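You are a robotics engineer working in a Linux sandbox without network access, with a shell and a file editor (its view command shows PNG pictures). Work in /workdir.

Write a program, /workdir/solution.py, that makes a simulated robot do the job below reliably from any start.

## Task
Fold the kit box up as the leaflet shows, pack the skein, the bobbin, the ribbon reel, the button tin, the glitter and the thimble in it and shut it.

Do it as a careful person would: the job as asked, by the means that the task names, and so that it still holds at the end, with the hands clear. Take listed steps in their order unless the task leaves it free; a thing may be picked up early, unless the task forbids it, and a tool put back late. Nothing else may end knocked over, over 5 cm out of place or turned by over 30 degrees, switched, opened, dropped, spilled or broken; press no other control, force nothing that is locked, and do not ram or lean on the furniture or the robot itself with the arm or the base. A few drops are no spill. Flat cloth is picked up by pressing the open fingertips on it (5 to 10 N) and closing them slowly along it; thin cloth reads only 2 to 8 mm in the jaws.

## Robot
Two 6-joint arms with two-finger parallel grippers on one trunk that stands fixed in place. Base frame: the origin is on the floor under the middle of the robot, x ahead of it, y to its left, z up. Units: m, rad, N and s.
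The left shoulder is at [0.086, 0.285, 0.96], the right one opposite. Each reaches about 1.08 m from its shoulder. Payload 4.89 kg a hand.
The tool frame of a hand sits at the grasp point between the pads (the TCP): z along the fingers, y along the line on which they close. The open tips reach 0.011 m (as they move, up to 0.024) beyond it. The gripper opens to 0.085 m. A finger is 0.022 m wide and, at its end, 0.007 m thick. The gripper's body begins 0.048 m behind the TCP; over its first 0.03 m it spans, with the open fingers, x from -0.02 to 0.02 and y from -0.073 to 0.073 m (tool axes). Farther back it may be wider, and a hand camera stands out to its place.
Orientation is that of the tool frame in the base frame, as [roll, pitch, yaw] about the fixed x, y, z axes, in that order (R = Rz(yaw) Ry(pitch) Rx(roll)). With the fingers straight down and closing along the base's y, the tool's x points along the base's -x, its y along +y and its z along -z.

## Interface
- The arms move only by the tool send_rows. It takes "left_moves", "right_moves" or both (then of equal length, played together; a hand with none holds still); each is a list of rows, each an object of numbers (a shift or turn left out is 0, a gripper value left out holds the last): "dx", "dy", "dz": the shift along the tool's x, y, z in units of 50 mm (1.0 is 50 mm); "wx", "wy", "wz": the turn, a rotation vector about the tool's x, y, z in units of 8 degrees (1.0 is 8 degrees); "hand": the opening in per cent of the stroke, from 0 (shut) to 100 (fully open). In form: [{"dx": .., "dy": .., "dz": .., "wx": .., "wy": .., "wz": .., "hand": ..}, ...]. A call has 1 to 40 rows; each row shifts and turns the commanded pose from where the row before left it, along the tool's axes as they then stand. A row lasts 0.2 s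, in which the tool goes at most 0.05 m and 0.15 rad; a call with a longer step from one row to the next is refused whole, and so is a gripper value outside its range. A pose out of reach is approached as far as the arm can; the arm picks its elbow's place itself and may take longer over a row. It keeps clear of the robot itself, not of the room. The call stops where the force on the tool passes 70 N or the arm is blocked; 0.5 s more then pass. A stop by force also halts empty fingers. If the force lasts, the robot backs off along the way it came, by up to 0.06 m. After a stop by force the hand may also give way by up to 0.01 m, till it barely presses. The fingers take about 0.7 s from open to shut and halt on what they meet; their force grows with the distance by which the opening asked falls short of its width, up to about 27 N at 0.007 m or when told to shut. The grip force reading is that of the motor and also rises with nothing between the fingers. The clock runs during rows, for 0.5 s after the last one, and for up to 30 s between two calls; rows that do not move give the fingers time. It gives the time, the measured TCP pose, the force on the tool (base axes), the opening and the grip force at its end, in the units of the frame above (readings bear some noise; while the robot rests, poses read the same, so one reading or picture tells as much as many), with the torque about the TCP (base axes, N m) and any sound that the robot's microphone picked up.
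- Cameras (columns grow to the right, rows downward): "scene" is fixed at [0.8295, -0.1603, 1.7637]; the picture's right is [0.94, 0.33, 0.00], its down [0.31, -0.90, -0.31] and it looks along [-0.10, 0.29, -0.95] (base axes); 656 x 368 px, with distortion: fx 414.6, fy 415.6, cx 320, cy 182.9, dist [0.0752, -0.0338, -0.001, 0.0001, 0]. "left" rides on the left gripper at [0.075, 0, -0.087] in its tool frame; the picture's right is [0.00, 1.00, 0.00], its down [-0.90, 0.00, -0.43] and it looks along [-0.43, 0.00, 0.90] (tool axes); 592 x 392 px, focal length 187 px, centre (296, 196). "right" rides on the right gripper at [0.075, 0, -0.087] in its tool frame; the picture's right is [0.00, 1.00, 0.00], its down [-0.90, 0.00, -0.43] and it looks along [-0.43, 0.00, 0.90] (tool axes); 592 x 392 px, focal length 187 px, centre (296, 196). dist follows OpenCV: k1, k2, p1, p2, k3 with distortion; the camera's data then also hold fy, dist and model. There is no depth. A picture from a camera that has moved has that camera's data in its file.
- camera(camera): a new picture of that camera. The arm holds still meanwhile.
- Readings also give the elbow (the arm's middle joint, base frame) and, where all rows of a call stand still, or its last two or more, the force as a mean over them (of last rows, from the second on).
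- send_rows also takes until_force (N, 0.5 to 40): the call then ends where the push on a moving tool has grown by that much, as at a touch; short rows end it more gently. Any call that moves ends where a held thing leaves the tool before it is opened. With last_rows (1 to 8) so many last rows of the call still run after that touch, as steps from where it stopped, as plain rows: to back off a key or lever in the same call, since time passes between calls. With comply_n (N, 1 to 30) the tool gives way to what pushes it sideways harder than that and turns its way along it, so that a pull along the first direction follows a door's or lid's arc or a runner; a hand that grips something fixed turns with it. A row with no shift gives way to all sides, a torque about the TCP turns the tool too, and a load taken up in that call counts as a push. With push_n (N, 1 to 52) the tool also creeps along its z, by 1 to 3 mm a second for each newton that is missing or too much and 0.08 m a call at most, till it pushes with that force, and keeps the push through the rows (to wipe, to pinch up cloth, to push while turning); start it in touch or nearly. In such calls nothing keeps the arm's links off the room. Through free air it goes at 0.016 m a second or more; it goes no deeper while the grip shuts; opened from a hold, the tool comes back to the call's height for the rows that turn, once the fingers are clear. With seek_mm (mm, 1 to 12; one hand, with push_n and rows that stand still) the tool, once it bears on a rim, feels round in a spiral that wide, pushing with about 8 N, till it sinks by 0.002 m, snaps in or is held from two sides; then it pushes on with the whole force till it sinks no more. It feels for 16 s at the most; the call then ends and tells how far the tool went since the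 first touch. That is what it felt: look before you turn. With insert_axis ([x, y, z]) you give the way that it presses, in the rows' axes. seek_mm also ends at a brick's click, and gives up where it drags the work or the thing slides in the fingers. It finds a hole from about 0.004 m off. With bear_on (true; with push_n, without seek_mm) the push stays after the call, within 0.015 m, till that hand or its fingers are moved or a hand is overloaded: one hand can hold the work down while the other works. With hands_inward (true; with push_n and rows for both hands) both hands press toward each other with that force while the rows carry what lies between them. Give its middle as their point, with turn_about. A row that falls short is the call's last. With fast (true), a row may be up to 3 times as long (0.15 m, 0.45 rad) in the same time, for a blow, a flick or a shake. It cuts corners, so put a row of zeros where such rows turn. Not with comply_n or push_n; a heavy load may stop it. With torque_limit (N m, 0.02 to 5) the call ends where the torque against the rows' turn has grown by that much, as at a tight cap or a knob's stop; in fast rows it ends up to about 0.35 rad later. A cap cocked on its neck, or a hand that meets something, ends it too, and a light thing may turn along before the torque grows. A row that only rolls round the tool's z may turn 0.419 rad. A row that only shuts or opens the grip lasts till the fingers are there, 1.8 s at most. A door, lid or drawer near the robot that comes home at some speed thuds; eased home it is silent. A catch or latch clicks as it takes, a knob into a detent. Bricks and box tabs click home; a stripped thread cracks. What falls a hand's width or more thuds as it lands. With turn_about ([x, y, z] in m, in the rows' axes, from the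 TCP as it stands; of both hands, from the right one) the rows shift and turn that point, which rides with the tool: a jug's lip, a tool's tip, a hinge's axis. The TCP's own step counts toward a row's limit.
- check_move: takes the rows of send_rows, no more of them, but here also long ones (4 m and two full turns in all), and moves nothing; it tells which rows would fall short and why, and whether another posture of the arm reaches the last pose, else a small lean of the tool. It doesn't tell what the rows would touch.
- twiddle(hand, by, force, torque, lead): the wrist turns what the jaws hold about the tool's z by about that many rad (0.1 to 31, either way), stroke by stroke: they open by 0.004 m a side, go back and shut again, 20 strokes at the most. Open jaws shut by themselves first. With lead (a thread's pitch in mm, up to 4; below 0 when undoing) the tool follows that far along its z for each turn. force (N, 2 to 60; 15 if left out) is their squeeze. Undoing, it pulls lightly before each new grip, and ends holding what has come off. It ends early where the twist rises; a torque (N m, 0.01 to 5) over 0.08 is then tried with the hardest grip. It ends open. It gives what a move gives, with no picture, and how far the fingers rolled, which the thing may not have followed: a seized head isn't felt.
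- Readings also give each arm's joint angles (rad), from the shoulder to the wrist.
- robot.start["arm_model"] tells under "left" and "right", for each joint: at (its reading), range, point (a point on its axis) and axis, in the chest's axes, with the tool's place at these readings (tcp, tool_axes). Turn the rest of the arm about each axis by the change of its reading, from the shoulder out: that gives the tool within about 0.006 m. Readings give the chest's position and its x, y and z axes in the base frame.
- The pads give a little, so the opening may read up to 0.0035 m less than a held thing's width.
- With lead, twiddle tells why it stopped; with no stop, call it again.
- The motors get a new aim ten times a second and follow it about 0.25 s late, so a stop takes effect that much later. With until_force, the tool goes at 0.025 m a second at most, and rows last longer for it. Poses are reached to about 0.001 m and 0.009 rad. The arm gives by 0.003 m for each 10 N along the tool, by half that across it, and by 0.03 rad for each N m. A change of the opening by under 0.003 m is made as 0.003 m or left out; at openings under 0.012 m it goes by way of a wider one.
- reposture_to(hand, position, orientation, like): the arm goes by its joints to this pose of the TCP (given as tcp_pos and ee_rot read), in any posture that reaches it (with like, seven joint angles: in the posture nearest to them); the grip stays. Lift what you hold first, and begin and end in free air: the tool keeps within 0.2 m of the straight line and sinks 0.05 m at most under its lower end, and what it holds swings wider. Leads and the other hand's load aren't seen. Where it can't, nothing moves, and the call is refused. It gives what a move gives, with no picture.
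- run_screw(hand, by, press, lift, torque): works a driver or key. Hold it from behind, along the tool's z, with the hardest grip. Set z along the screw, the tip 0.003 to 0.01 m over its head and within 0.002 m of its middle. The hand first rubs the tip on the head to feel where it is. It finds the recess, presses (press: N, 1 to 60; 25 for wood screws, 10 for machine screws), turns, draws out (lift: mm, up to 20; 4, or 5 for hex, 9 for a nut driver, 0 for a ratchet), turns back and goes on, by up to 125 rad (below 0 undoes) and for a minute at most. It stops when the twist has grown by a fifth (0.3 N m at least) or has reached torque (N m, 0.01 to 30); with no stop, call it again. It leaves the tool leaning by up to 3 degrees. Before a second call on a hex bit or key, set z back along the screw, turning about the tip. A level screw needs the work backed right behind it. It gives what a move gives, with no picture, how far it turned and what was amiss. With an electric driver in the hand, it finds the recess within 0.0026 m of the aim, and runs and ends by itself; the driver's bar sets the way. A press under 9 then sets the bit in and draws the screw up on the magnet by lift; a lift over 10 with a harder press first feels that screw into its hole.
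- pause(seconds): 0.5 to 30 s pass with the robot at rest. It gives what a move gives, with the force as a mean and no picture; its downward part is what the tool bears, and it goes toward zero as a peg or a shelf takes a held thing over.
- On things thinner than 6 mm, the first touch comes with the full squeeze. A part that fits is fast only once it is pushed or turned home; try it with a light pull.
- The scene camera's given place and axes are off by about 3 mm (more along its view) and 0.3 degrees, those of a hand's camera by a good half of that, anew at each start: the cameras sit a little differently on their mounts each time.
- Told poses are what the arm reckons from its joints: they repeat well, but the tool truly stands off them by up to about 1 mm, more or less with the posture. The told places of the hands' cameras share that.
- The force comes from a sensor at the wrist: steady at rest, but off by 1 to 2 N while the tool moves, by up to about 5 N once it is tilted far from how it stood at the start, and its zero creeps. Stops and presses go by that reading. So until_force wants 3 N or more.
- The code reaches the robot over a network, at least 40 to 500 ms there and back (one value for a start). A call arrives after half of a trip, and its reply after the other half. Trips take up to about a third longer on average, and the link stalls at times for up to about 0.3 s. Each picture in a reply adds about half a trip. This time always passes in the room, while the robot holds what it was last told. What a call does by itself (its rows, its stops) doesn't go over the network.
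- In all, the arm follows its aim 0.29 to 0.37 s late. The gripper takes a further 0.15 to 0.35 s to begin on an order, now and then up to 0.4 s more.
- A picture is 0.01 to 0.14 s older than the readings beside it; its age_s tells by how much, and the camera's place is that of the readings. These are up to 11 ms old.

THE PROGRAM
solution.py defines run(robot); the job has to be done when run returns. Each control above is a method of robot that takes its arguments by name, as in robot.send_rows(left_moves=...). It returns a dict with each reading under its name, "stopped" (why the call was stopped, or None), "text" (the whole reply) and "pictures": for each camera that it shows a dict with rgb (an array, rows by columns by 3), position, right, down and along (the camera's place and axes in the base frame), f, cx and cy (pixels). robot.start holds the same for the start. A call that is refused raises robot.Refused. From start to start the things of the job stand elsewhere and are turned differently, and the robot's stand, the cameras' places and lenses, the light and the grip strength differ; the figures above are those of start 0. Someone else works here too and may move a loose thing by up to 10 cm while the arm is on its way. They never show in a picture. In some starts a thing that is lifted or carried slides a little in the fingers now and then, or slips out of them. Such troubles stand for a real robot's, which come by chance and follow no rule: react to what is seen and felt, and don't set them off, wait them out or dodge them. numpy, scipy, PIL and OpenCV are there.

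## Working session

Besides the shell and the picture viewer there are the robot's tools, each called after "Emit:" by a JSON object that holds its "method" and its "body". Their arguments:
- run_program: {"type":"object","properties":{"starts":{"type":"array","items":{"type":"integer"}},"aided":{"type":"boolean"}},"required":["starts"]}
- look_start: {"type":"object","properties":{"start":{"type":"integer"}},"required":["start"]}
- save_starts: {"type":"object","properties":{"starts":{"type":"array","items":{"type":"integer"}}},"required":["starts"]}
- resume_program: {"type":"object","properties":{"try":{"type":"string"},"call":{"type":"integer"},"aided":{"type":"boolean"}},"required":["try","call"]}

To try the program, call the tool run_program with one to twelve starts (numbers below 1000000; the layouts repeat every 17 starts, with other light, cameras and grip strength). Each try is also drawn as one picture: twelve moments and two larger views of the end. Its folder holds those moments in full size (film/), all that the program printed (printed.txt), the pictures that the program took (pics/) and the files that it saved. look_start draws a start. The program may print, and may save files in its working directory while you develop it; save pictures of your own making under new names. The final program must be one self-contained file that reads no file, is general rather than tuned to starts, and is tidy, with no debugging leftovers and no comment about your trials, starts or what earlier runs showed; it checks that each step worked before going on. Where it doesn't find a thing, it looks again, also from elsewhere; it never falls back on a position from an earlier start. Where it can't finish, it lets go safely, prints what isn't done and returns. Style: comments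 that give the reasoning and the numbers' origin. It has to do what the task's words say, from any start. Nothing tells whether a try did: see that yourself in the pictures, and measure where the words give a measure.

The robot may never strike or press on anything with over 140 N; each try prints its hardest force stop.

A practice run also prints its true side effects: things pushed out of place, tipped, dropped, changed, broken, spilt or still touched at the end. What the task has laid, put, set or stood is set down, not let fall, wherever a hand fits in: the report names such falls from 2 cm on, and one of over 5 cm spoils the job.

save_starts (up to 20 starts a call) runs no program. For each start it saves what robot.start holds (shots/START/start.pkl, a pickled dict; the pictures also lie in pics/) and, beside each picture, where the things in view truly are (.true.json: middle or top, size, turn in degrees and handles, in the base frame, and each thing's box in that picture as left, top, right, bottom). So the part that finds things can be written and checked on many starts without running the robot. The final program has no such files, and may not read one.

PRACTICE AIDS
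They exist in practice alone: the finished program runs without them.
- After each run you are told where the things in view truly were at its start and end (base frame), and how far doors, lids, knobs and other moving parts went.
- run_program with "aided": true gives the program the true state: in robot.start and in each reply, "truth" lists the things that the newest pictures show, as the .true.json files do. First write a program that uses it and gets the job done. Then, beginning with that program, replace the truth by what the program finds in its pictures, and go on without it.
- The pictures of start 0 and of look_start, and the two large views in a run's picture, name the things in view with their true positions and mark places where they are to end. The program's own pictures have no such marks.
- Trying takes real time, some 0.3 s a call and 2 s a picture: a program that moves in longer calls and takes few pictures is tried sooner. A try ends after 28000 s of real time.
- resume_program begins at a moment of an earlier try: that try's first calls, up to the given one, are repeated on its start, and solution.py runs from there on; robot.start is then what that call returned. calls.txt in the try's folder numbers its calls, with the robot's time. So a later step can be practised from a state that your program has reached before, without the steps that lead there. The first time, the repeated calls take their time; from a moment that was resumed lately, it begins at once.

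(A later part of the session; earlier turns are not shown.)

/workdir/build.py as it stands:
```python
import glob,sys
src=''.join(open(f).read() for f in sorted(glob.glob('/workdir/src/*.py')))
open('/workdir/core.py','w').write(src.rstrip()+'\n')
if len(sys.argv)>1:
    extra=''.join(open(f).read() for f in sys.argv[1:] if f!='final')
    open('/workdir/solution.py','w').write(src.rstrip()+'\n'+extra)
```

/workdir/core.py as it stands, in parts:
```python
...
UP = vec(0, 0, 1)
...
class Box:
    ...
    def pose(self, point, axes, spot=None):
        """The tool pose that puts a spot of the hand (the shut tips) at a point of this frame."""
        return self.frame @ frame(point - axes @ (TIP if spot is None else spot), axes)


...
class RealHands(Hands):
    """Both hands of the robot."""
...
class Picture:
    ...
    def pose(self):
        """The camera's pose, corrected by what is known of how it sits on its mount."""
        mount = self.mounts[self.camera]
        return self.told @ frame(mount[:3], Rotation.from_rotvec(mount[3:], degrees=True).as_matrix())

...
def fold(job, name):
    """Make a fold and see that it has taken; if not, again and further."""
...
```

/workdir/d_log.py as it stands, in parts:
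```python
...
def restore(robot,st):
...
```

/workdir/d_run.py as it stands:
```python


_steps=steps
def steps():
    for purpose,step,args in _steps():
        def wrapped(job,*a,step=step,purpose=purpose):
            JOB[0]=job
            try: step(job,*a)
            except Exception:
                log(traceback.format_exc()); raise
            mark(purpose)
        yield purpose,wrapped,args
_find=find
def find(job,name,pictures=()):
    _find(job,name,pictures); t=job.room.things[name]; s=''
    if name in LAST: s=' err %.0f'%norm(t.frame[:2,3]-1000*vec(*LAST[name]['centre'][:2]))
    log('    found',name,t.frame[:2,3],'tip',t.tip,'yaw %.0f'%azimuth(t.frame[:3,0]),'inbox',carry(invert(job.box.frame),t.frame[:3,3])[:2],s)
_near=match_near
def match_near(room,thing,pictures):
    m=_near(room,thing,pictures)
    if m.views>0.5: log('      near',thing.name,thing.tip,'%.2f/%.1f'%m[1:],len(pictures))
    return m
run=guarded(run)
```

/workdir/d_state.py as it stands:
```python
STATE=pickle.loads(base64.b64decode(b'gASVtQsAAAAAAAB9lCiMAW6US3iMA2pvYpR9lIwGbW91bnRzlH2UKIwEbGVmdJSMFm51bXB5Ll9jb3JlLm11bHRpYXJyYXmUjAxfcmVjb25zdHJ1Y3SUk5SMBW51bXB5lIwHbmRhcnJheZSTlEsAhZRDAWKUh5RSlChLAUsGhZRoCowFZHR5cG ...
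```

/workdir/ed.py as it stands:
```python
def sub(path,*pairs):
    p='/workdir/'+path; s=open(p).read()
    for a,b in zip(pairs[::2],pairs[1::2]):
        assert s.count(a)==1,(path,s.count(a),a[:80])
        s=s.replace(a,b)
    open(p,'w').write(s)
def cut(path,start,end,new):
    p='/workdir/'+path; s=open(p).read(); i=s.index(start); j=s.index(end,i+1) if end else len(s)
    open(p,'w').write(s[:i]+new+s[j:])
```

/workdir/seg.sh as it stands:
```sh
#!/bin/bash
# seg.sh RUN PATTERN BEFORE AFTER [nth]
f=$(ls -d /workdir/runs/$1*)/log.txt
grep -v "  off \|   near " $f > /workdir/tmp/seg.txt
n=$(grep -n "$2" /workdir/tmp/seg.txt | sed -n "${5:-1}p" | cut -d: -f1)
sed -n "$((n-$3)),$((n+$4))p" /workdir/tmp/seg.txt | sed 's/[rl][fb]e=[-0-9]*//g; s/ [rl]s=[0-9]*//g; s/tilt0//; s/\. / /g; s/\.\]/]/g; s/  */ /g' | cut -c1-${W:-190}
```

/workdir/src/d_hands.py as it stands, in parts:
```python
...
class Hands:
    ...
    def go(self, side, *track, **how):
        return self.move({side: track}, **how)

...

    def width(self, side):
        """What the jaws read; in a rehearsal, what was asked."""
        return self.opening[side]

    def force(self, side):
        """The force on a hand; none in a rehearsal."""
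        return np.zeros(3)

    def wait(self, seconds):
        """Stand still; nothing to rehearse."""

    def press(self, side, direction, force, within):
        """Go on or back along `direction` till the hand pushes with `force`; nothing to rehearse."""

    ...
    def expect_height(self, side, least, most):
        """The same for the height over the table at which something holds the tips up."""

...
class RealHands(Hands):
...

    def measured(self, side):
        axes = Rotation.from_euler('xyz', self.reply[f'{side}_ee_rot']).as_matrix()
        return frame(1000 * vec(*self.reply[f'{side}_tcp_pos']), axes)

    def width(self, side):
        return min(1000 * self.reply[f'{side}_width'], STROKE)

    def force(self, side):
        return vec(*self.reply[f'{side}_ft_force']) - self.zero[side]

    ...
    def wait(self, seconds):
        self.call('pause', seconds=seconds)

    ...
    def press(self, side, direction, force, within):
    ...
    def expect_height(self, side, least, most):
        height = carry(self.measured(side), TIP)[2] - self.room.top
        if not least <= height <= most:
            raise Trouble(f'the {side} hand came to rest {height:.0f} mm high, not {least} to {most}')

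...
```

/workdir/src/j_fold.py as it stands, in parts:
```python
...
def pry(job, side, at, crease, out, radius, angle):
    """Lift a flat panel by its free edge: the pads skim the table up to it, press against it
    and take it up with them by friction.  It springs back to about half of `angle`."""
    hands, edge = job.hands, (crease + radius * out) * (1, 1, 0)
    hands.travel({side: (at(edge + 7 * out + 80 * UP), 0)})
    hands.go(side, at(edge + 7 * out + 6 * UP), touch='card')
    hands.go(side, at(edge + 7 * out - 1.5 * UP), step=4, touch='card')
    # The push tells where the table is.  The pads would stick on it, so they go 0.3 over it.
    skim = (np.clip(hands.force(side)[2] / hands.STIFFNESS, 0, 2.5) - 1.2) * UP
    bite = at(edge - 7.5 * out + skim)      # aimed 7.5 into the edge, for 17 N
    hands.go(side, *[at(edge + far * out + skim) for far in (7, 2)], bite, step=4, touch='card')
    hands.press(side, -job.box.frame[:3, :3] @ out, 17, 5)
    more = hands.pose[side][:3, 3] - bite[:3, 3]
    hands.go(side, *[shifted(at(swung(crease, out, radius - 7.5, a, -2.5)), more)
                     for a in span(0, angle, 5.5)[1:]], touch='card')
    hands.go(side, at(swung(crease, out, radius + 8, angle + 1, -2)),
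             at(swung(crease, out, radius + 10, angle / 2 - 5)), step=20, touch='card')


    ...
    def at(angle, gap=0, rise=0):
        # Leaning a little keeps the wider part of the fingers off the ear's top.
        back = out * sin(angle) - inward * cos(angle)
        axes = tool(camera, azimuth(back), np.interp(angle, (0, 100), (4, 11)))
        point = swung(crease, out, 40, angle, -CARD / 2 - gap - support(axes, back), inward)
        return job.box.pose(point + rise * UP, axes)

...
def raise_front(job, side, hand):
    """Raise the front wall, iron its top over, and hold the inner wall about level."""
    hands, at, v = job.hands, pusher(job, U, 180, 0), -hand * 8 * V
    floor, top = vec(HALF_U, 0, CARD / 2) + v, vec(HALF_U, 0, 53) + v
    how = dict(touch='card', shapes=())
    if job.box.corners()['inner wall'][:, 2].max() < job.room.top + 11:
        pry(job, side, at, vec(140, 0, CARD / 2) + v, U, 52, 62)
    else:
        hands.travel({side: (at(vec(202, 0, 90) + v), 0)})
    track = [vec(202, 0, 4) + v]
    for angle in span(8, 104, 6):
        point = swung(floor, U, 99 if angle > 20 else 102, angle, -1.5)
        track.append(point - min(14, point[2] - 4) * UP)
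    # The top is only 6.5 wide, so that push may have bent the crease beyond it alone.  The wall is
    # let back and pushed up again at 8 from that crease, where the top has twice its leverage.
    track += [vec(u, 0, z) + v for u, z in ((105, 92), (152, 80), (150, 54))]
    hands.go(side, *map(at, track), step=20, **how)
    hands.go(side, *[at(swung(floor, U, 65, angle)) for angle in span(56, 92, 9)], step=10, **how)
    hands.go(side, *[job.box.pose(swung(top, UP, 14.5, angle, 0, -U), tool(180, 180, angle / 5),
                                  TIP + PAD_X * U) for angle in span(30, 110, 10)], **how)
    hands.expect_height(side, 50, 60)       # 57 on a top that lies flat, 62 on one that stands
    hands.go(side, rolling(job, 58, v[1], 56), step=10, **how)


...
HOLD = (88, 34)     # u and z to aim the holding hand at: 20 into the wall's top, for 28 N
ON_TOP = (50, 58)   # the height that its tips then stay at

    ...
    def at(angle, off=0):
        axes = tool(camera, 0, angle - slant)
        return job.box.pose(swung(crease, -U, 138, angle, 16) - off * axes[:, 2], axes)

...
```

```bash
cd /workdir && cat emb.py d_x.py; cat > e.py <<'E'
from ed import *
sub('src/j_fold.py',
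"""    hands.go(side, at(edge + 7 * out + 6 * UP), touch='card')
    hands.go(side, at(edge + 7 * out - 1.5 * UP), step=4, touch='card')
    # The push tells where the table is.  The pads would stick on it, so they go 0.3 over it.
    skim = (np.clip(hands.force(side)[2] / hands.STIFFNESS, 0, 2.5) - 1.2) * UP
""",
"""    hands.go(side, at(edge + 7 * out + 6 * UP), touch='card')
    hands.go(side, at(edge + 7 * out - 2 * UP), step=1.2, touch='card')     # slowly: it is hard
    # The push tells where the table is.  The pads would stick on it, so they go 0.5 over it.  If
    # they feel none they are beyond its edge, and must not catch on that: they go 1.3 over it.
    push, sag = hands.force(side)[2], hands.pose[side][2, 3] - hands.measured(side)[2, 3]
    skim = (push / hands.STIFFNESS - 1.5 if push > 3 else sag + 1.3) * UP
""",
"""    hands.expect_height(side, 50, 60)       # 57 on a top that lies flat, 62 on one that stands
""",
"""    # The crease needs force and time to yield at that short lever.
    hands.press(side, -UP, 24, 7)
    hands.wait(3)
    hands.expect_height(side, 50, 60)       # 55 on a top that lies flat, 62 on one that stands
""",
"ON_TOP = (50, 58)   # the height that its tips then stay at",
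"ON_TOP = (45, 58)   # the height that its tips then stay at: 50, or 34 if they miss the top")
sub('src/d_hands.py',
'''    def width(self, side):
        """What the jaws read; in a rehearsal, what was asked."""
''','''    def measured(self, side):
        """Where the tool is; in a rehearsal, where it was sent."""
        return self.pose[side]

    def width(self, side):
        """What the jaws read; in a rehearsal, what was asked."""
''')
E
python e.py; grep "=====" runs/054_start2/log.txt | head -12
```

```text
# emb.py RUN MARK -> d_state.py with the pickled state
import sys,pickle,base64,glob
st=pickle.load(open(glob.glob(f'/workdir/runs/{sys.argv[1]}*')[0]+'/states.pkl','rb'))[sys.argv[2]]
open('/workdir/d_state.py','w').write('\nSTATE=pickle.loads(base64.b64decode(%r))\n'%base64.b64encode(pickle.dumps(st)))
print('call',st['n'])

_c2=RealHands.call
PEEK=[False]
def _peek(self,control,**kw):
    r=_c2(self,control,**kw)
    if PEEK[0] and control=='send_rows': _c2(self,'camera',camera='scene')
    return r
RealHands.call=_peek
_rd=roll
def roll(job,*a):
    PEEK[0]=job.hands.live
    _rd(job,*a)
    PEEK[0]=False
@guarded
def run(robot):
    job=restore(robot,STATE)
    fold(job,'front wall')
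===== find the blank and the six things call 27
===== fold the right side call 46
===== make room for the left side call 57
===== fold the left side call 75
===== fold the right front ear call 91
===== fold the left front ear call 104
===== fold the right back ear call 117
===== fold the left back ear call 131
===== fold the front wall call 166
===== make room for the right wing call 166
===== fold the right wing call 185
===== fold the left wing call 243
```

```bash
cd /workdir && python emb.py 054_start2 "fold the left back ear" && cat > d_x.py <<'E'

_c2=RealHands.call
PEEK=[False]
def _peek(self,control,**kw):
    r=_c2(self,control,**kw)
    if PEEK[0] and control!='camera' and NCALL[0]>143: _c2(self,'camera',camera='left')
    return r
RealHands.call=_peek
_play=play
def play(job,*a):
    PEEK[0]=True
    _play(job,*a)
    PEEK[0]=False
@guarded
def run(robot):
    job=restore(robot,STATE)
    fold(job,'front wall')
E
python build.py d_log.py d_state.py d_x.py
```

```text
call 131
```

Emit:
{"method": "resume_program", "body": {"try": "054_start2", "call": 131, "aided": true}}

```text
start 2: the program ran to its end; ended at 338 s after 52 calls; force stops 0; side effects: none; picture: runs/055_start2/film.png
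truly, at the start (base frame, m): kit box middle [0.621, 0.357, 0.741], turned 99.0 degrees; skein middle [0.895, 0.447, 0.756], turned 60.0 degrees; kit box inside top [0.62, 0.356, 0.743], turned 99.0 degrees; bobbin middle [0.984, 0.354, 0.753], turned -179.0 degrees; ribbon reel middle [1.022, 0.235, 0.749], turned 56.0 degrees; button tin middle [0.899, 0.319, 0.75], turned 69.0 degrees; glitter middle [0.912, 0.226, 0.752], turned -30.0 degrees; thimble middle [0.857, 0.192, 0.751], turned -17.0 degrees; kit box right back ear middle [0.492, 0.455, 0.741], turned to 0.0 degrees (shut 90.0, open 0.0); kit box back wall middle [0.51, 0.339, 0.741], turned to -0.0 degrees (shut 90.0, open 0.0); kit box right lid wing middle [0.385, 0.427, 0.741], turned to 0.0 degrees (shut 90.0, open 0.0); kit box lid middle [0.405, 0.322, 0.741], turned to 0.0 degrees (shut 90.0, open 0.0); kit box right side middle [0.603, 0.472, 0.741], turned to 0.0 degrees (shut 90.0, open 0.0); kit box left back ear middle [0.529, 0.224, 0.741], turned to 0.0 degrees (shut 90.0, open 0.0); kit box left lid wing middle [0.418, 0.216, 0.741], turned to 0.0 degrees (shut 90.0, open 0.0); kit box lid flap middle [0.304, 0.306, 0.741], turned to 0.0 degrees (shut 90.0, open 0.0)
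truly, at the end (base frame, m): kit box middle [0.617, 0.229, 0.742], turned 88.0 degrees; skein middle [0.895, 0.447, 0.756], turned 60.0 degrees; kit box inside top [0.616, 0.229, 0.743], turned 88.0 degrees; bobbin middle [0.984, 0.354, 0.753], turned -179.0 degrees; ribbon reel middle [1.022, 0.235, 0.749], turned 56.0 degrees; button tin middle [0.899, 0.319, 0.75], turned 69.0 degrees; glitter middle [0.912, 0.226, 0.752], turned -30.0 degrees; kit box wall top middle [0.701, 0.226, 0.792], turned to 91.7 degrees (shut 90.0, open 0.0); kit box left side middle [0.614, 0.138, 0.767], turned to 90.4 degrees (shut 90.0, open 0.0); kit box left front ear middle [0.698, 0.164, 0.767], turned to 89.6 degrees (shut 90.0, open 0.0); kit box left back ear middle [0.532, 0.17, 0.767], turned to 91.6 degrees (shut 90.0, open 0.0); kit box right back ear middle [0.538, 0.295, 0.767], turned to 92.2 degrees (shut 90.0, open 0.0); kit box inner wall middle [0.697, 0.226, 0.767], turned to 87.5 degrees (shut 90.0, open 0.0); kit box right side middle [0.621, 0.321, 0.767], turned to 90.4 degrees (shut 90.0, open 0.0); kit box front wall middle [0.704, 0.226, 0.767], turned to 89.4 degrees (shut 90.0, open 0.0); kit box back wall middle [0.505, 0.234, 0.742], turned to -0.1 degrees (shut 90.0, open 0.0)
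truly, parts that move: kit box right back ear turns from 90 (shut) to 0 (open) degrees: 0 at the start, -74.8 to 161.5 on the way, 92.2 at the end; kit box back wall turns from 90 (shut) to 0 (open) degrees: -0 at the start, -0.1 to 0.2 on the way, -0.1 at the end; kit box right lid wing turns from 90 (shut) to 0 (open) degrees: 0 at the start, 0 to 0 on the way, 0 at the end; kit box lid turns from 90 (shut) to 0 (open) degrees: 0 at the start, 0 to 0.3 on the way, 0.3 at the end; kit box right side turns from 90 (shut) to 0 (open) degrees: 0 at the start, 0 to 159.8 on the way, 90.4 at the end; kit box left back ear turns from 90 (shut) to 0 (open) degrees: 0 at the start, -73.3 to 160.7 on the way, 91.6 at the end; kit box left lid wing turns from 90 (shut) to 0 (open) degrees: 0 at the start, 0 to 0 on the way, 0 at the end; kit box lid flap turns from 90 (shut) to 0 (open) degrees: 0 at the start, 0 to 0 on the way, 0 at the end
```

```bash
cd /workdir && W=150 ./seg.sh 055 "raise_front" 0 70 2
```

```text
 begin 4.4 raise_front ['left', -1] least 27 (array([-120., -36., 8]), [0.25, 0.43, -0.87])
136 t280 R[-119.4 -35.5 14.4] F[-0 -0 0] w0 
137 t281 R[-118.9 -35.2 8.9] F[-4 -2 27] w0 
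138 t282 L[211.2 7.6 79.2] F[-0 -0 -0] w0 r[-119 -35.1 8.9] F[-4 -2 27] w0 
139 t284 L[211.3 8.2 5.3] F[-0 -0 0] w0 r[-119 -35.1 8.9] F[-4 -2 27] w0 
140 t286 L[211 7.8 0.6] F[-2 3 6] w0 r[-119 -35.1 8.9] F[-3 -2 27] w0 
141 t287 L[202.8 9.8 2.7] F[19 3 1] w0 r[-120.2 -35.2 8.7] F[-7 -5 29] w0 
142 t290 L[178.1 9.2 43.8] F[8 3 7] w0 r[-120.4 -35.1 8.7] F[-7 -4 28] w0 
143 t292 L[207.5 7.4 28.6] F[0 0 0] w0 r[-120.3 -35.1 8.8] F[-7 -4 28] w0 
144 t298 L[162 8 53.5] F[0 0 0] w0 r[-120.1 -35 8.8] F[-7 -4 28] w0 
145 pic left true@[-1.7 0 ] -0.1 fw=39 wt=3 iw=23
146 t301 L[96.6 7.9 66.6] F[2 1 2] w0 r[-120 -35 8.8] F[-6 -4 28] w0 
147 pic left true@[-1.7 0 ] -0.1 fw=88 wt=4 iw=21
148 t304 L[84.3 7.9 57.5] F[ 0 1 13] w0 r[-120 -34.9 8.8] F[-6 -4 28] w0 
149 pic left true@[-1.7 0 ] -0.1 fw=88 wt=77 iw=37
150 t305 L[84.6 7.5 56.1] F[-0 2 17] w0 r[-120 -34.9 8.8] F[-6 -3 28] w0 
151 pic left true@[-1.7 0 ] -0.1 fw=87 wt=88 iw=30
152 t306 L[84.5 7.5 55.7] F[-3 2 22] w0 r[-120 -34.9 8.8] F[-5 -3 27] w0 
153 pic left true@[-1.7 0 ] -0.1 fw=87 wt=91 iw=29
154 t310 l[84.3 7.7 55.4] F[-3 2 22] w0 r[-119.9 -34.8 8.8] F[-5 -3 27] w0 
155 pic left true@[-1.7 0 ] -0.1 fw=87 wt=93 iw=27
156 t311 L[49.6 7.9 50 ] F[1 0 2] w0 r[-119.9 -34.9 8.8] F[-6 -4 28] w0 
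157 pic left true@[-1.7 0 ] -0.1 fw=80 wt=82 iw=32
158 t313 R[-119.7 -36 77.8] F[-0 -0 -1] w0 
159 pic left true@[-0.7 0 ] -0.1 fw=80 wt=81 iw=34
160 t318 R[ 97.3 -85.3 96.8] F[-1 -0 -1] w0 
161 pic left true@[1.3 0 ] -0.1 fw=77 wt=79 iw=35
162 t319 R[102.5 -6.9 71.7] F[ 0 1 -0] w0 
163 pic left true@[1.3 0 ] -0.1 fw=77 wt=79 iw=35
164 t321 l[49.3 8.3 51 ] F[0 1 4] w0 R[99.1 -6.7 56.3] F[ 7 -1 32] w0 
165 pic left true@[1.3 0 ] -0.1 fw=76 wt=83 iw=28
166 t323 L[53.1 -1.4 11.2] F[-4 3 6] w0 r[95.2 -6.7 55.7] F[-2 -3 33] w0 
167 pic left true@[1.3 0 ] -0.1 tilt3 fw=88 wt=80 iw=75
168 t326 L[68.8 -4.1 12.1] F[-20 2 -2] w0 R[94.5 -7.5 56.4] F[15 1 30] w0 
169 pic left true@[6.3 2 ] -2.1 fw=90 wt=72 iw=98
170 t328 L[72.5 -4.3 12.9] F[-20 2 -1] w0 R[94.7 -7.6 56.5] F[22 3 28] w0 
171 pic left true@[6.3 2 ] -2.1 fw=90 wt=69 iw=106
172 t329 L[75.4 -4.6 14.4] F[-22 -0 -1] w0 R[94 -7.7 56.2] F[24 3 28] w0 ['heard: click, click']
173 pic left true@[6.3 2 ] -2.1 fw=90 wt=80 iw=100
174 t330 L[75.3 -4.3 9.2] F[-9 1 7] w0 R[93.9 -7.6 56.1] F[ 7 -2 31] w0 
175 pic left true@[6.3 2 ] -2.1 fw=90 wt=81 iw=100
176 t333 l[75.4 -4.3 8.9] F[-8 1 7] w0 R[88.6 -5.5 55.9] F[ 9 -2 28] w0 
177 pic left true@[6.3 2 ] -2.1 fw=90 wt=86 iw=94
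178 t335 L[ 1.1 -3.9 78 ] F[ 1 1 -0] w0 R[88.9 -5.3 55.4] F[ 1 -5 29] w0 
179 pic left true@[6.3 2 ] -2.1 fw=90 wt=92 iw=88
180 t337 R[ 91.9 -83.9 112.8] F[ 1 1 -0] w0 
181 pic left true@[5.3 2 ] -2.1 fw=89 wt=92 iw=88
182 pic left true@[5.3 2 ] -2.1 fw=89 wt=92 iw=88
183 pic right true@[5.3 2 ] -2.1 fw=89 wt=92 iw=88
 locate 2 True ['227/337', '0/0'] est@[617.2 232.1 739.5] -2.1 fw=90 wt=90 iw=90 | true@[-0 -3.1] 0.1 fw=89 wt=92 iw=88
```

```bash
cd /workdir && python build.py d_log.py d_run.py
```

```text
(no output)
```

Emit:
{"method": "run_program", "body": {"starts": [6,0,1,4,7,8], "aided": true}}

```text
start 6: the program ran to its end; ended at 495 s after 240 calls; force stops 0; side effects: none; picture: runs/056_start6/film.png
truly, at the start (base frame, m): kit box middle [0.659, 0.279, 0.741], turned 79.0 degrees; skein middle [0.941, 0.251, 0.756], turned 96.0 degrees; kit box inside top [0.657, 0.28, 0.743], turned 79.0 degrees; bobbin middle [1.038, 0.133, 0.753], turned -95.0 degrees; ribbon reel middle [0.964, 0.362, 0.749], turned -119.0 degrees; button tin middle [0.842, 0.073, 0.75], turned 8.0 degrees; glitter middle [0.968, 0.151, 0.752], turned -113.0 degrees; thimble middle [0.864, 0.171, 0.751], turned 88.0 degrees; leaflet middle [0.718, 0.532, 0.873], turned -4.0 degrees; kit box right back ear middle [0.572, 0.416, 0.741], turned to 0.0 degrees (shut 90.0, open 0.0); kit box right side middle [0.681, 0.394, 0.741], turned to 0.0 degrees (shut 90.0, open 0.0); kit box right lid wing middle [0.461, 0.427, 0.741], turned to 0.0 degrees (shut 90.0, open 0.0); kit box back wall middle [0.549, 0.301, 0.741], turned to -0.0 degrees (shut 90.0, open 0.0); kit box left side middle [0.637, 0.164, 0.741], turned to 0.0 degrees (shut 90.0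, open 0.0); kit box left front ear middle [0.747, 0.143, 0.741], turned to -0.0 degrees (shut 90.0, open 0.0); kit box lid middle [0.444, 0.321, 0.741], turned to 0.0 degrees (shut 90.0, open 0.0)
truly, at the end (base frame, m): kit box middle [0.587, 0.124, 0.742], turned 88.0 degrees; skein middle [0.941, 0.251, 0.756], turned 96.0 degrees; kit box inside top [0.586, 0.124, 0.743], turned 88.0 degrees; bobbin middle [1.038, 0.133, 0.753], turned -95.0 degrees; ribbon reel middle [0.964, 0.362, 0.749], turned -119.0 degrees; button tin middle [0.842, 0.073, 0.75], turned 8.0 degrees; glitter middle [0.968, 0.151, 0.752], turned -113.0 degrees; thimble middle [0.864, 0.171, 0.751], turned 88.0 degrees; kit box left lid wing middle [0.362, 0.025, 0.741], turned to -0.6 degrees (shut 90.0, open 0.0); kit box lid middle [0.368, 0.131, 0.742], turned to 0.1 degrees (shut 90.0, open 0.0); kit box right back ear middle [0.508, 0.19, 0.767], turned to 92.5 degrees (shut 90.0, open 0.0); kit box right lid wing middle [0.368, 0.238, 0.742], turned to 0.5 degrees (shut 90.0, open 0.0); kit box back wall middle [0.475, 0.128, 0.742], turned to -0.1 degrees (shut 90.0, open 0.0); kit box left back ear middle [0.503, 0.064, 0.767], turned to 92.1 degrees (shut 90.0, open 0.0); kit box lid flap middle [0.266, 0.135, 0.742], turned to 0.2 degrees (shut 90.0, open 0.0); kit box right side middle [0.59, 0.216, 0.767], turned to 90.2 degrees (shut 90.0, open 0.0)
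truly, parts that move: kit box right back ear turns from 90 (shut) to 0 (open) degrees: 0 at the start, -73.9 to 161.9 on the way, 92.5 at the end; kit box right side turns from 90 (shut) to 0 (open) degrees: 0 at the start, 0 to 159.5 on the way, 90.2 at the end; kit box right lid wing turns from 90 (shut) to 0 (open) degrees: 0 at the start, 0 to 0.5 on the way, 0.5 at the end; kit box back wall turns from 90 (shut) to 0 (open) degrees: -0 at the start, -0.1 to 0.2 on the way, -0.1 at the end; kit box left side turns from 90 (shut) to 0 (open) degrees: 0 at the start, 0 to 159.1 on the way, 90.2 at the end; kit box left front ear turns from 90 (shut) to 0 (open) degrees: -0 at the start, -72.5 to 160.4 on the way, 89.6 at the end; kit box lid turns from 90 (shut) to 0 (open) degrees: 0 at the start, 0 to 0.3 on the way, 0.1 at the end; kit box front wall turns from 90 (shut) to 0 (open) degrees: -0 at the start, -0 to 90.5 on the way, 89.4 at the end
The right wing is 84 degrees short
The right wing is 84 degrees short
The right wing is 84 degrees short
The right wing is 83 degrees short
Stopped: the right wing could not be folded.  Not done: fold the right wing, fold the left wing, fold the flap, fold the back wall, pack the skein, pack the bobbin, pack the ribbon reel, pack the button tin, pack the glitter, pack the thimble, count the contents, shut the lid.

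start 0: the program ran to its end; ended at 848 s after 433 calls; force stops 0; side effects: none; picture: runs/056_start0/film.png
truly, at the start (base frame, m): kit box middle [0.626, 0.231, 0.741], turned 103.0 degrees; skein middle [1.079, 0.239, 0.756], turned -86.0 degrees; kit box inside top [0.625, 0.231, 0.743], turned 103.0 degrees; bobbin middle [0.88, 0.362, 0.753], turned 143.0 degrees; ribbon reel middle [1.035, 0.065, 0.749], turned 67.0 degrees; button tin middle [0.951, 0.15, 0.75], turned -91.0 degrees; glitter middle [0.825, 0.07, 0.752], turned -24.0 degrees; thimble middle [1.004, 0.141, 0.751], turned 42.0 degrees; leaflet middle [0.735, 0.502, 0.873], turned 2.0 degrees; kit box left back ear middle [0.544, 0.092, 0.741], turned to 0.0 degrees (shut 90.0, open 0.0); kit box right side middle [0.6, 0.345, 0.741], turned to 0.0 degrees (shut 90.0, open 0.0); kit box left lid wing middle [0.433, 0.077, 0.741], turned to 0.0 degrees (shut 90.0, open 0.0); kit box right front ear middle [0.71, 0.371, 0.741], turned to -0.0 degrees (shut 90.0, open 0.0); kit box right back ear middle [0.491, 0.32, 0.741], turned to 0.0 degrees (shut 90.0, open 0.0); kit box left side middle [0.653, 0.117, 0.741], turned to 0.0 degrees (shut 90.0, open 0.0); kit box front wall middle [0.736, 0.257, 0.741], turned to -0.0 degrees (shut 90.0, open 0.0)
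truly, at the end (base frame, m): kit box inside top [0.603, 0.104, 0.743], turned 85.0 degrees; kit box wall top middle [0.688, 0.097, 0.792], turned to 92.0 degrees (shut 90.0, open 0.0); kit box lid middle [0.598, 0.105, 0.792], turned to 92.4 degrees (shut 90.0, open 0.0); kit box lid flap middle [0.68, 0.098, 0.771], turned to 87.3 degrees (shut 90.0, open 0.0); kit box inner wall middle [0.685, 0.097, 0.767], turned to 87.2 degrees (shut 90.0, open 0.0); kit box front wall middle [0.692, 0.097, 0.767], turned to 89.5 degrees (shut 90.0, open 0.0); kit box right lid wing middle [0.609, 0.191, 0.773], turned to 90.4 degrees (shut 90.0, open 0.0); kit box right side middle [0.613, 0.195, 0.767], turned to 90.5 degrees (shut 90.0, open 0.0); kit box left lid wing middle [0.594, 0.018, 0.773], turned to 89.5 degrees (shut 90.0, open 0.0); kit box left side middle [0.598, 0.013, 0.767], turned to 90.6 degrees (shut 90.0, open 0.0); kit box back wall middle [0.518, 0.111, 0.767], turned to 87.6 degrees (shut 90.0, open 0.0); leaflet middle [0.735, 0.502, 0.873], turned 2.0 degrees
truly, parts that move: kit box left back ear turns from 90 (shut) to 0 (open) degrees: 0 at the start, -73 to 160.7 on the way, 90.4 at the end; kit box right side turns from 90 (shut) to 0 (open) degrees: 0 at the start, 0 to 159.7 on the way, 90.5 at the end; kit box left lid wing turns from 90 (shut) to 0 (open) degrees: 0 at the start, 0 to 158 on the way, 89.5 at the end; kit box right front ear turns from 90 (shut) to 0 (open) degrees: -0 at the start, -74.5 to 160.1 on the way, 89.6 at the end; kit box right back ear turns from 90 (shut) to 0 (open) degrees: 0 at the start, -74.5 to 160.7 on the way, 90.5 at the end; kit box left side turns from 90 (shut) to 0 (open) degrees: 0 at the start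, 0 to 159.2 on the way, 90.6 at the end; kit box front wall turns from 90 (shut) to 0 (open) degrees: -0 at the start, -0 to 90.5 on the way, 89.5 at the end; kit box wall top turns from 90 (shut) to 0 (open) degrees: -0 at the start, -0 to 92.2 on the way, 92 at the end
The glitter gave trouble: the box has been moved
The box is folded, packed and shut.

start 1: the program ran to its end; ended at 872 s after 391 calls; force stops 0; side effects: none; picture: runs/056_start1/film.png
truly, at the start (base frame, m): kit box middle [0.568, 0.358, 0.741], turned 86.0 degrees; skein middle [0.978, 0.419, 0.756], turned -134.0 degrees; kit box inside top [0.566, 0.359, 0.743], turned 86.0 degrees; bobbin middle [1.035, 0.231, 0.753], turned 42.0 degrees; ribbon reel middle [0.863, 0.223, 0.749], turned 67.0 degrees; button tin middle [0.846, 0.441, 0.75], turned -95.0 degrees; glitter middle [0.884, 0.356, 0.752], turned 25.0 degrees; thimble middle [0.828, 0.34, 0.751], turned -145.0 degrees; kit box right back ear middle [0.463, 0.482, 0.741], turned to 0.0 degrees (shut 90.0, open 0.0); kit box back wall middle [0.456, 0.365, 0.741], turned to -0.0 degrees (shut 90.0, open 0.0); kit box right lid wing middle [0.352, 0.479, 0.741], turned to 0.0 degrees (shut 90.0, open 0.0); kit box right side middle [0.575, 0.475, 0.741], turned to 0.0 degrees (shut 90.0, open 0.0); kit box lid middle [0.349, 0.372, 0.741], turned to 0.0 degrees (shut 90.0, open 0.0); kit box left back ear middle [0.449, 0.248, 0.741], turned to 0.0 degrees (shut 90.0, open 0.0); kit box lid flap middle [0.247, 0.378, 0.741], turned to 0.0 degrees (shut 90.0, open 0.0); kit box left lid wing middle [0.339, 0.265, 0.741], turned to 0.0 degrees (shut 90.0, open 0.0)
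truly, at the end (base frame, m): kit box inside top [0.553, 0.303, 0.743], turned 142.0 degrees; kit box wall top middle [0.605, 0.37, 0.792], turned to 93.1 degrees (shut 90.0, open 0.0); kit box lid middle [0.55, 0.299, 0.791], turned to 93.4 degrees (shut 90.0, open 0.0); kit box inner wall middle [0.602, 0.367, 0.767], turned to 86.1 degrees (shut 90.0, open 0.0); kit box front wall middle [0.607, 0.373, 0.767], turned to 89.5 degrees (shut 90.0, open 0.0); kit box right lid wing middle [0.483, 0.354, 0.771], turned to 91.2 degrees (shut 90.0, open 0.0); kit box right side middle [0.481, 0.36, 0.767], turned to 89.6 degrees (shut 90.0, open 0.0); kit box left lid wing middle [0.621, 0.248, 0.771], turned to 89.7 degrees (shut 90.0, open 0.0); kit box left side middle [0.626, 0.248, 0.767], turned to 90.4 degrees (shut 90.0, open 0.0); kit box back wall middle [0.501, 0.235, 0.767], turned to 87.9 degrees (shut 90.0, open 0.0); leaflet middle [0.673, 0.725, 0.873], turned 2.0 degrees
truly, parts that move: kit box right back ear turns from 90 (shut) to 0 (open) degrees: 0 at the start, -74.2 to 162.1 on the way, 92.2 at the end; kit box back wall turns from 90 (shut) to 0 (open) degrees: -0 at the start, -0.2 to 90.6 on the way, 87.9 at the end; kit box right lid wing turns from 90 (shut) to 0 (open) degrees: 0 at the start, 0 to 156.6 on the way, 91.2 at the end; kit box right side turns from 90 (shut) to 0 (open) degrees: 0 at the start, 0 to 159.6 on the way, 89.6 at the end; kit box lid turns from 90 (shut) to 0 (open) degrees: 0 at the start, -0.6 to 93.4 on the way, 93.4 at the end; kit box left back ear turns from 90 (shut) to 0 (open) degrees: 0 at the start, -73.7 to 162.7 on the way, 92.6 at the end; kit box lid flap turns from 90 (shut) to 0 (open) degrees: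 0 at the start, 0 to 123.8 on the way, 86.4 at the end; kit box left lid wing turns from 90 (shut) to 0 (open) degrees: 0 at the start, -1.5 to 158.1 on the way, 89.7 at the end
The box is folded, packed and shut.

start 4: the program ran to its end; ended at 906 s after 430 calls; force stops 0; side effects: none; picture: runs/056_start4/film.png
truly, at the start (base frame, m): kit box middle [0.645, 0.358, 0.741], turned 86.0 degrees; skein middle [1.033, 0.342, 0.756], turned 78.0 degrees; kit box inside top [0.644, 0.358, 0.743], turned 86.0 degrees; bobbin middle [1.056, 0.167, 0.753], turned 118.0 degrees; ribbon reel middle [1.073, 0.248, 0.749], turned 145.0 degrees; button tin middle [0.944, 0.434, 0.75], turned -89.0 degrees; glitter middle [0.924, 0.313, 0.752], turned 124.0 degrees; thimble middle [0.986, 0.2, 0.751], turned -18.0 degrees; kit box right back ear middle [0.543, 0.483, 0.741], turned to 0.0 degrees (shut 90.0, open 0.0); kit box right lid wing middle [0.432, 0.481, 0.741], turned to 0.0 degrees (shut 90.0, open 0.0); kit box right side middle [0.654, 0.475, 0.741], turned to 0.0 degrees (shut 90.0, open 0.0); kit box back wall middle [0.534, 0.366, 0.741], turned to -0.0 degrees (shut 90.0, open 0.0); kit box lid middle [0.427, 0.374, 0.741], turned to 0.0 degrees (shut 90.0, open 0.0); kit box left back ear middle [0.525, 0.249, 0.741], turned to 0.0 degrees (shut 90.0, open 0.0); kit box left side middle [0.637, 0.241, 0.741], turned to 0.0 degrees (shut 90.0, open 0.0); leaflet middle [0.783, 0.642, 0.873], turned 4.0 degrees
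truly, at the end (base frame, m): kit box middle [0.554, 0.303, 0.741], turned 141.0 degrees; kit box inside top [0.553, 0.301, 0.743], turned 141.0 degrees; kit box wall top middle [0.606, 0.368, 0.792], turned to 91.4 degrees (shut 90.0, open 0.0); kit box lid middle [0.55, 0.297, 0.791], turned to 93.4 degrees (shut 90.0, open 0.0); kit box inner wall middle [0.604, 0.365, 0.767], turned to 87.8 degrees (shut 90.0, open 0.0); kit box front wall middle [0.608, 0.37, 0.767], turned to 89.4 degrees (shut 90.0, open 0.0); kit box right side middle [0.482, 0.36, 0.767], turned to 89.6 degrees (shut 90.0, open 0.0); kit box left lid wing middle [0.62, 0.245, 0.771], turned to 89.7 degrees (shut 90.0, open 0.0); kit box left side middle [0.625, 0.245, 0.767], turned to 90.1 degrees (shut 90.0, open 0.0); kit box back wall middle [0.499, 0.234, 0.767], turned to 87.7 degrees (shut 90.0, open 0.0); leaflet middle [0.783, 0.642, 0.873], turned 4.0 degrees
truly, parts that move: kit box right back ear turns from 90 (shut) to 0 (open) degrees: 0 at the start, -74.4 to 160.4 on the way, 90.8 at the end; kit box right lid wing turns from 90 (shut) to 0 (open) degrees: 0 at the start, 0 to 158.8 on the way, 92.1 at the end; kit box right side turns from 90 (shut) to 0 (open) degrees: 0 at the start, 0 to 159.7 on the way, 89.6 at the end; kit box back wall turns from 90 (shut) to 0 (open) degrees: -0 at the start, -0.2 to 90.5 on the way, 87.7 at the end; kit box lid turns from 90 (shut) to 0 (open) degrees: 0 at the start, -1.4 to 93.4 on the way, 93.4 at the end; kit box left back ear turns from 90 (shut) to 0 (open) degrees: 0 at the start, -73 to 159.9 on the way, 90.9 at the end; kit box left side turns from 90 (shut) to 0 (open) degrees: 0 at the start, 0 to 159.3 on the way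, 90.1 at the end; kit box right front ear turns from 90 (shut) to 0 (open) degrees: -0 at the start, -74.5 to 161.5 on the way, 89.6 at the end
The thimble gave trouble: things do not stay put
The box is folded, packed and shut.

start 7: the program ran to its end; ended at 557 s after 240 calls; force stops 0; side effects: none; picture: runs/056_start7/film.png
truly, at the start (base frame, m): kit box middle [0.685, -0.117, 0.741], turned 59.0 degrees; skein middle [0.975, -0.299, 0.756], turned -117.0 degrees; kit box inside top [0.683, -0.116, 0.743], turned 59.0 degrees; bobbin middle [0.86, -0.395, 0.753], turned 58.0 degrees; ribbon reel middle [0.866, -0.483, 0.749], turned -41.0 degrees; button tin middle [0.908, -0.24, 0.75], turned 10.0 degrees; glitter middle [0.737, -0.417, 0.752], turned -128.0 degrees; thimble middle [0.852, -0.547, 0.751], turned 102.0 degrees; kit box right back ear middle [0.648, 0.041, 0.741], turned to 0.0 degrees (shut 90.0, open 0.0); kit box back wall middle [0.588, -0.06, 0.741], turned to -0.0 degrees (shut 90.0, open 0.0); kit box right side middle [0.744, -0.016, 0.741], turned to 0.0 degrees (shut 90.0, open 0.0); kit box right lid wing middle [0.547, 0.088, 0.741], turned to 0.0 degrees (shut 90.0, open 0.0); kit box lid middle [0.496, -0.005, 0.741], turned to 0.0 degrees (shut 90.0, open 0.0); leaflet middle [0.92, 0.065, 0.873], turned -43.0 degrees; kit box left back ear middle [0.529, -0.161, 0.741], turned to 0.0 degrees (shut 90.0, open 0.0); kit box right front ear middle [0.841, -0.073, 0.741], turned to -0.0 degrees (shut 90.0, open 0.0)
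truly, at the end (base frame, m): kit box middle [0.617, -0.071, 0.742], turned 81.0 degrees; skein middle [0.975, -0.299, 0.756], turned -117.0 degrees; kit box inside top [0.616, -0.071, 0.743], turned 81.0 degrees; bobbin middle [0.86, -0.395, 0.753], turned 58.0 degrees; ribbon reel middle [0.866, -0.483, 0.749], turned -41.0 degrees; button tin middle [0.908, -0.24, 0.75], turned 10.0 degrees; glitter middle [0.737, -0.417, 0.752], turned -128.0 degrees; thimble middle [0.852, -0.547, 0.751], turned 102.0 degrees; kit box left lid wing middle [0.381, -0.142, 0.742], turned to 2.2 degrees (shut 90.0, open 0.0); kit box lid middle [0.401, -0.037, 0.741], turned to 0.0 degrees (shut 90.0, open 0.0); kit box lid flap middle [0.299, -0.022, 0.742], turned to 0.3 degrees (shut 90.0, open 0.0); kit box right lid wing middle [0.414, 0.069, 0.742], turned to 0.3 degrees (shut 90.0, open 0.0); kit box left back ear middle [0.526, -0.121, 0.767], turned to 91.6 degrees (shut 90.0, open 0.0); kit box right back ear middle [0.546, 0.004, 0.767], turned to 92.6 degrees (shut 90.0, open 0.0); kit box back wall middle [0.506, -0.054, 0.742], turned to -0.0 degrees (shut 90.0, open 0.0); kit box left side middle [0.603, -0.162, 0.767], turned to 90.0 degrees (shut 90.0, open 0.0)
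truly, parts that move: kit box right back ear turns from 90 (shut) to 0 (open) degrees: 0 at the start, -72 to 161.3 on the way, 92.6 at the end; kit box back wall turns from 90 (shut) to 0 (open) degrees: -0 at the start, -0.1 to 0.2 on the way, -0 at the end; kit box right side turns from 90 (shut) to 0 (open) degrees: 0 at the start, 0 to 158.9 on the way, 90 at the end; kit box right lid wing turns from 90 (shut) to 0 (open) degrees: 0 at the start, 0 to 0.3 on the way, 0.3 at the end; kit box lid turns from 90 (shut) to 0 (open) degrees: 0 at the start, -0.1 to 0.6 on the way, 0 at the end; kit box left back ear turns from 90 (shut) to 0 (open) degrees: 0 at the start, -73.9 to 159.5 on the way, 91.6 at the end; kit box right front ear turns from 90 (shut) to 0 (open) degrees: -0 at the start, -72.1 to 162.2 on the way, 89.6 at the end; kit box lid flap turns from 90 (shut) to 0 (open) degrees: 0 at the start, 0 to 0.3 on the way, 0.3 at the end
The right wing is 85 degrees short
The right wing is 84 degrees short
The right wing is 85 degrees short
The right wing is 83 degrees short
Stopped: the right wing could not be folded.  Not done: fold the right wing, fold the left wing, fold the flap, fold the back wall, pack the skein, pack the bobbin, pack the ribbon reel, pack the button tin, pack the glitter, pack the thimble, count the contents, shut the lid.

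start 8: the program ran to its end; ended at 796 s after 398 calls; force stops 0; side effects: none; picture: runs/056_start8/film.png
truly, at the start (base frame, m): kit box middle [0.616, 0.268, 0.741], turned 91.0 degrees; skein middle [1.084, 0.242, 0.756], turned 80.0 degrees; kit box inside top [0.614, 0.268, 0.743], turned 91.0 degrees; bobbin middle [0.939, 0.374, 0.753], turned 124.0 degrees; ribbon reel middle [0.933, 0.205, 0.749], turned -120.0 degrees; button tin middle [1.009, 0.428, 0.75], turned -68.0 degrees; glitter middle [0.91, 0.278, 0.752], turned -23.0 degrees; thimble middle [0.889, 0.368, 0.751], turned 43.0 degrees; kit box right back ear middle [0.502, 0.382, 0.741], turned to 0.0 degrees (shut 90.0, open 0.0); leaflet middle [0.755, 0.626, 0.873], turned 9.0 degrees; kit box right side middle [0.613, 0.385, 0.741], turned to 0.0 degrees (shut 90.0, open 0.0); kit box right lid wing middle [0.391, 0.37, 0.741], turned to 0.0 degrees (shut 90.0, open 0.0); kit box left back ear middle [0.507, 0.149, 0.741], turned to 0.0 degrees (shut 90.0, open 0.0); kit box left side middle [0.618, 0.151, 0.741], turned to 0.0 degrees (shut 90.0, open 0.0); kit box right front ear middle [0.726, 0.387, 0.741], turned to -0.0 degrees (shut 90.0, open 0.0); kit box back wall middle [0.504, 0.266, 0.741], turned to -0.0 degrees (shut 90.0, open 0.0)
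truly, at the end (base frame, m): kit box inside top [0.677, 0.204, 0.743], turned 47.0 degrees; kit box wall top middle [0.739, 0.146, 0.793], turned to 90.5 degrees (shut 90.0, open 0.0); kit box lid middle [0.673, 0.208, 0.793], turned to 92.3 degrees (shut 90.0, open 0.0); kit box lid flap middle [0.733, 0.151, 0.772], turned to 87.4 degrees (shut 90.0, open 0.0); kit box inner wall middle [0.736, 0.148, 0.767], turned to 88.7 degrees (shut 90.0, open 0.0); kit box front wall middle [0.741, 0.143, 0.767], turned to 89.4 degrees (shut 90.0, open 0.0); kit box right lid wing middle [0.735, 0.269, 0.773], turned to 90.5 degrees (shut 90.0, open 0.0); kit box right side middle [0.74, 0.27, 0.767], turned to 90.1 degrees (shut 90.0, open 0.0); kit box left lid wing middle [0.615, 0.142, 0.773], turned to 88.7 degrees (shut 90.0, open 0.0); kit box left side middle [0.615, 0.136, 0.767], turned to 90.2 degrees (shut 90.0, open 0.0); kit box back wall middle [0.614, 0.263, 0.767], turned to 87.6 degrees (shut 90.0, open 0.0)
truly, parts that move: kit box right back ear turns from 90 (shut) to 0 (open) degrees: 0 at the start, -74.9 to 160.4 on the way, 90.5 at the end; kit box right side turns from 90 (shut) to 0 (open) degrees: 0 at the start, 0 to 159.9 on the way, 90.1 at the end; kit box right lid wing turns from 90 (shut) to 0 (open) degrees: 0 at the start, 0 to 158.6 on the way, 90.5 at the end; kit box left back ear turns from 90 (shut) to 0 (open) degrees: 0 at the start, -71.1 to 160.8 on the way, 90.4 at the end; kit box left side turns from 90 (shut) to 0 (open) degrees: 0 at the start, 0 to 158.7 on the way, 90.2 at the end; kit box right front ear turns from 90 (shut) to 0 (open) degrees: -0 at the start, -75 to 161.2 on the way, 89.6 at the end; kit box back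 wall turns from 90 (shut) to 0 (open) degrees: -0 at the start, -0.1 to 90.5 on the way, 87.6 at the end; kit box left lid wing turns from 90 (shut) to 0 (open) degrees: 0 at the start, 0 to 153.1 on the way, 88.7 at the end
The box is folded, packed and shut.
```

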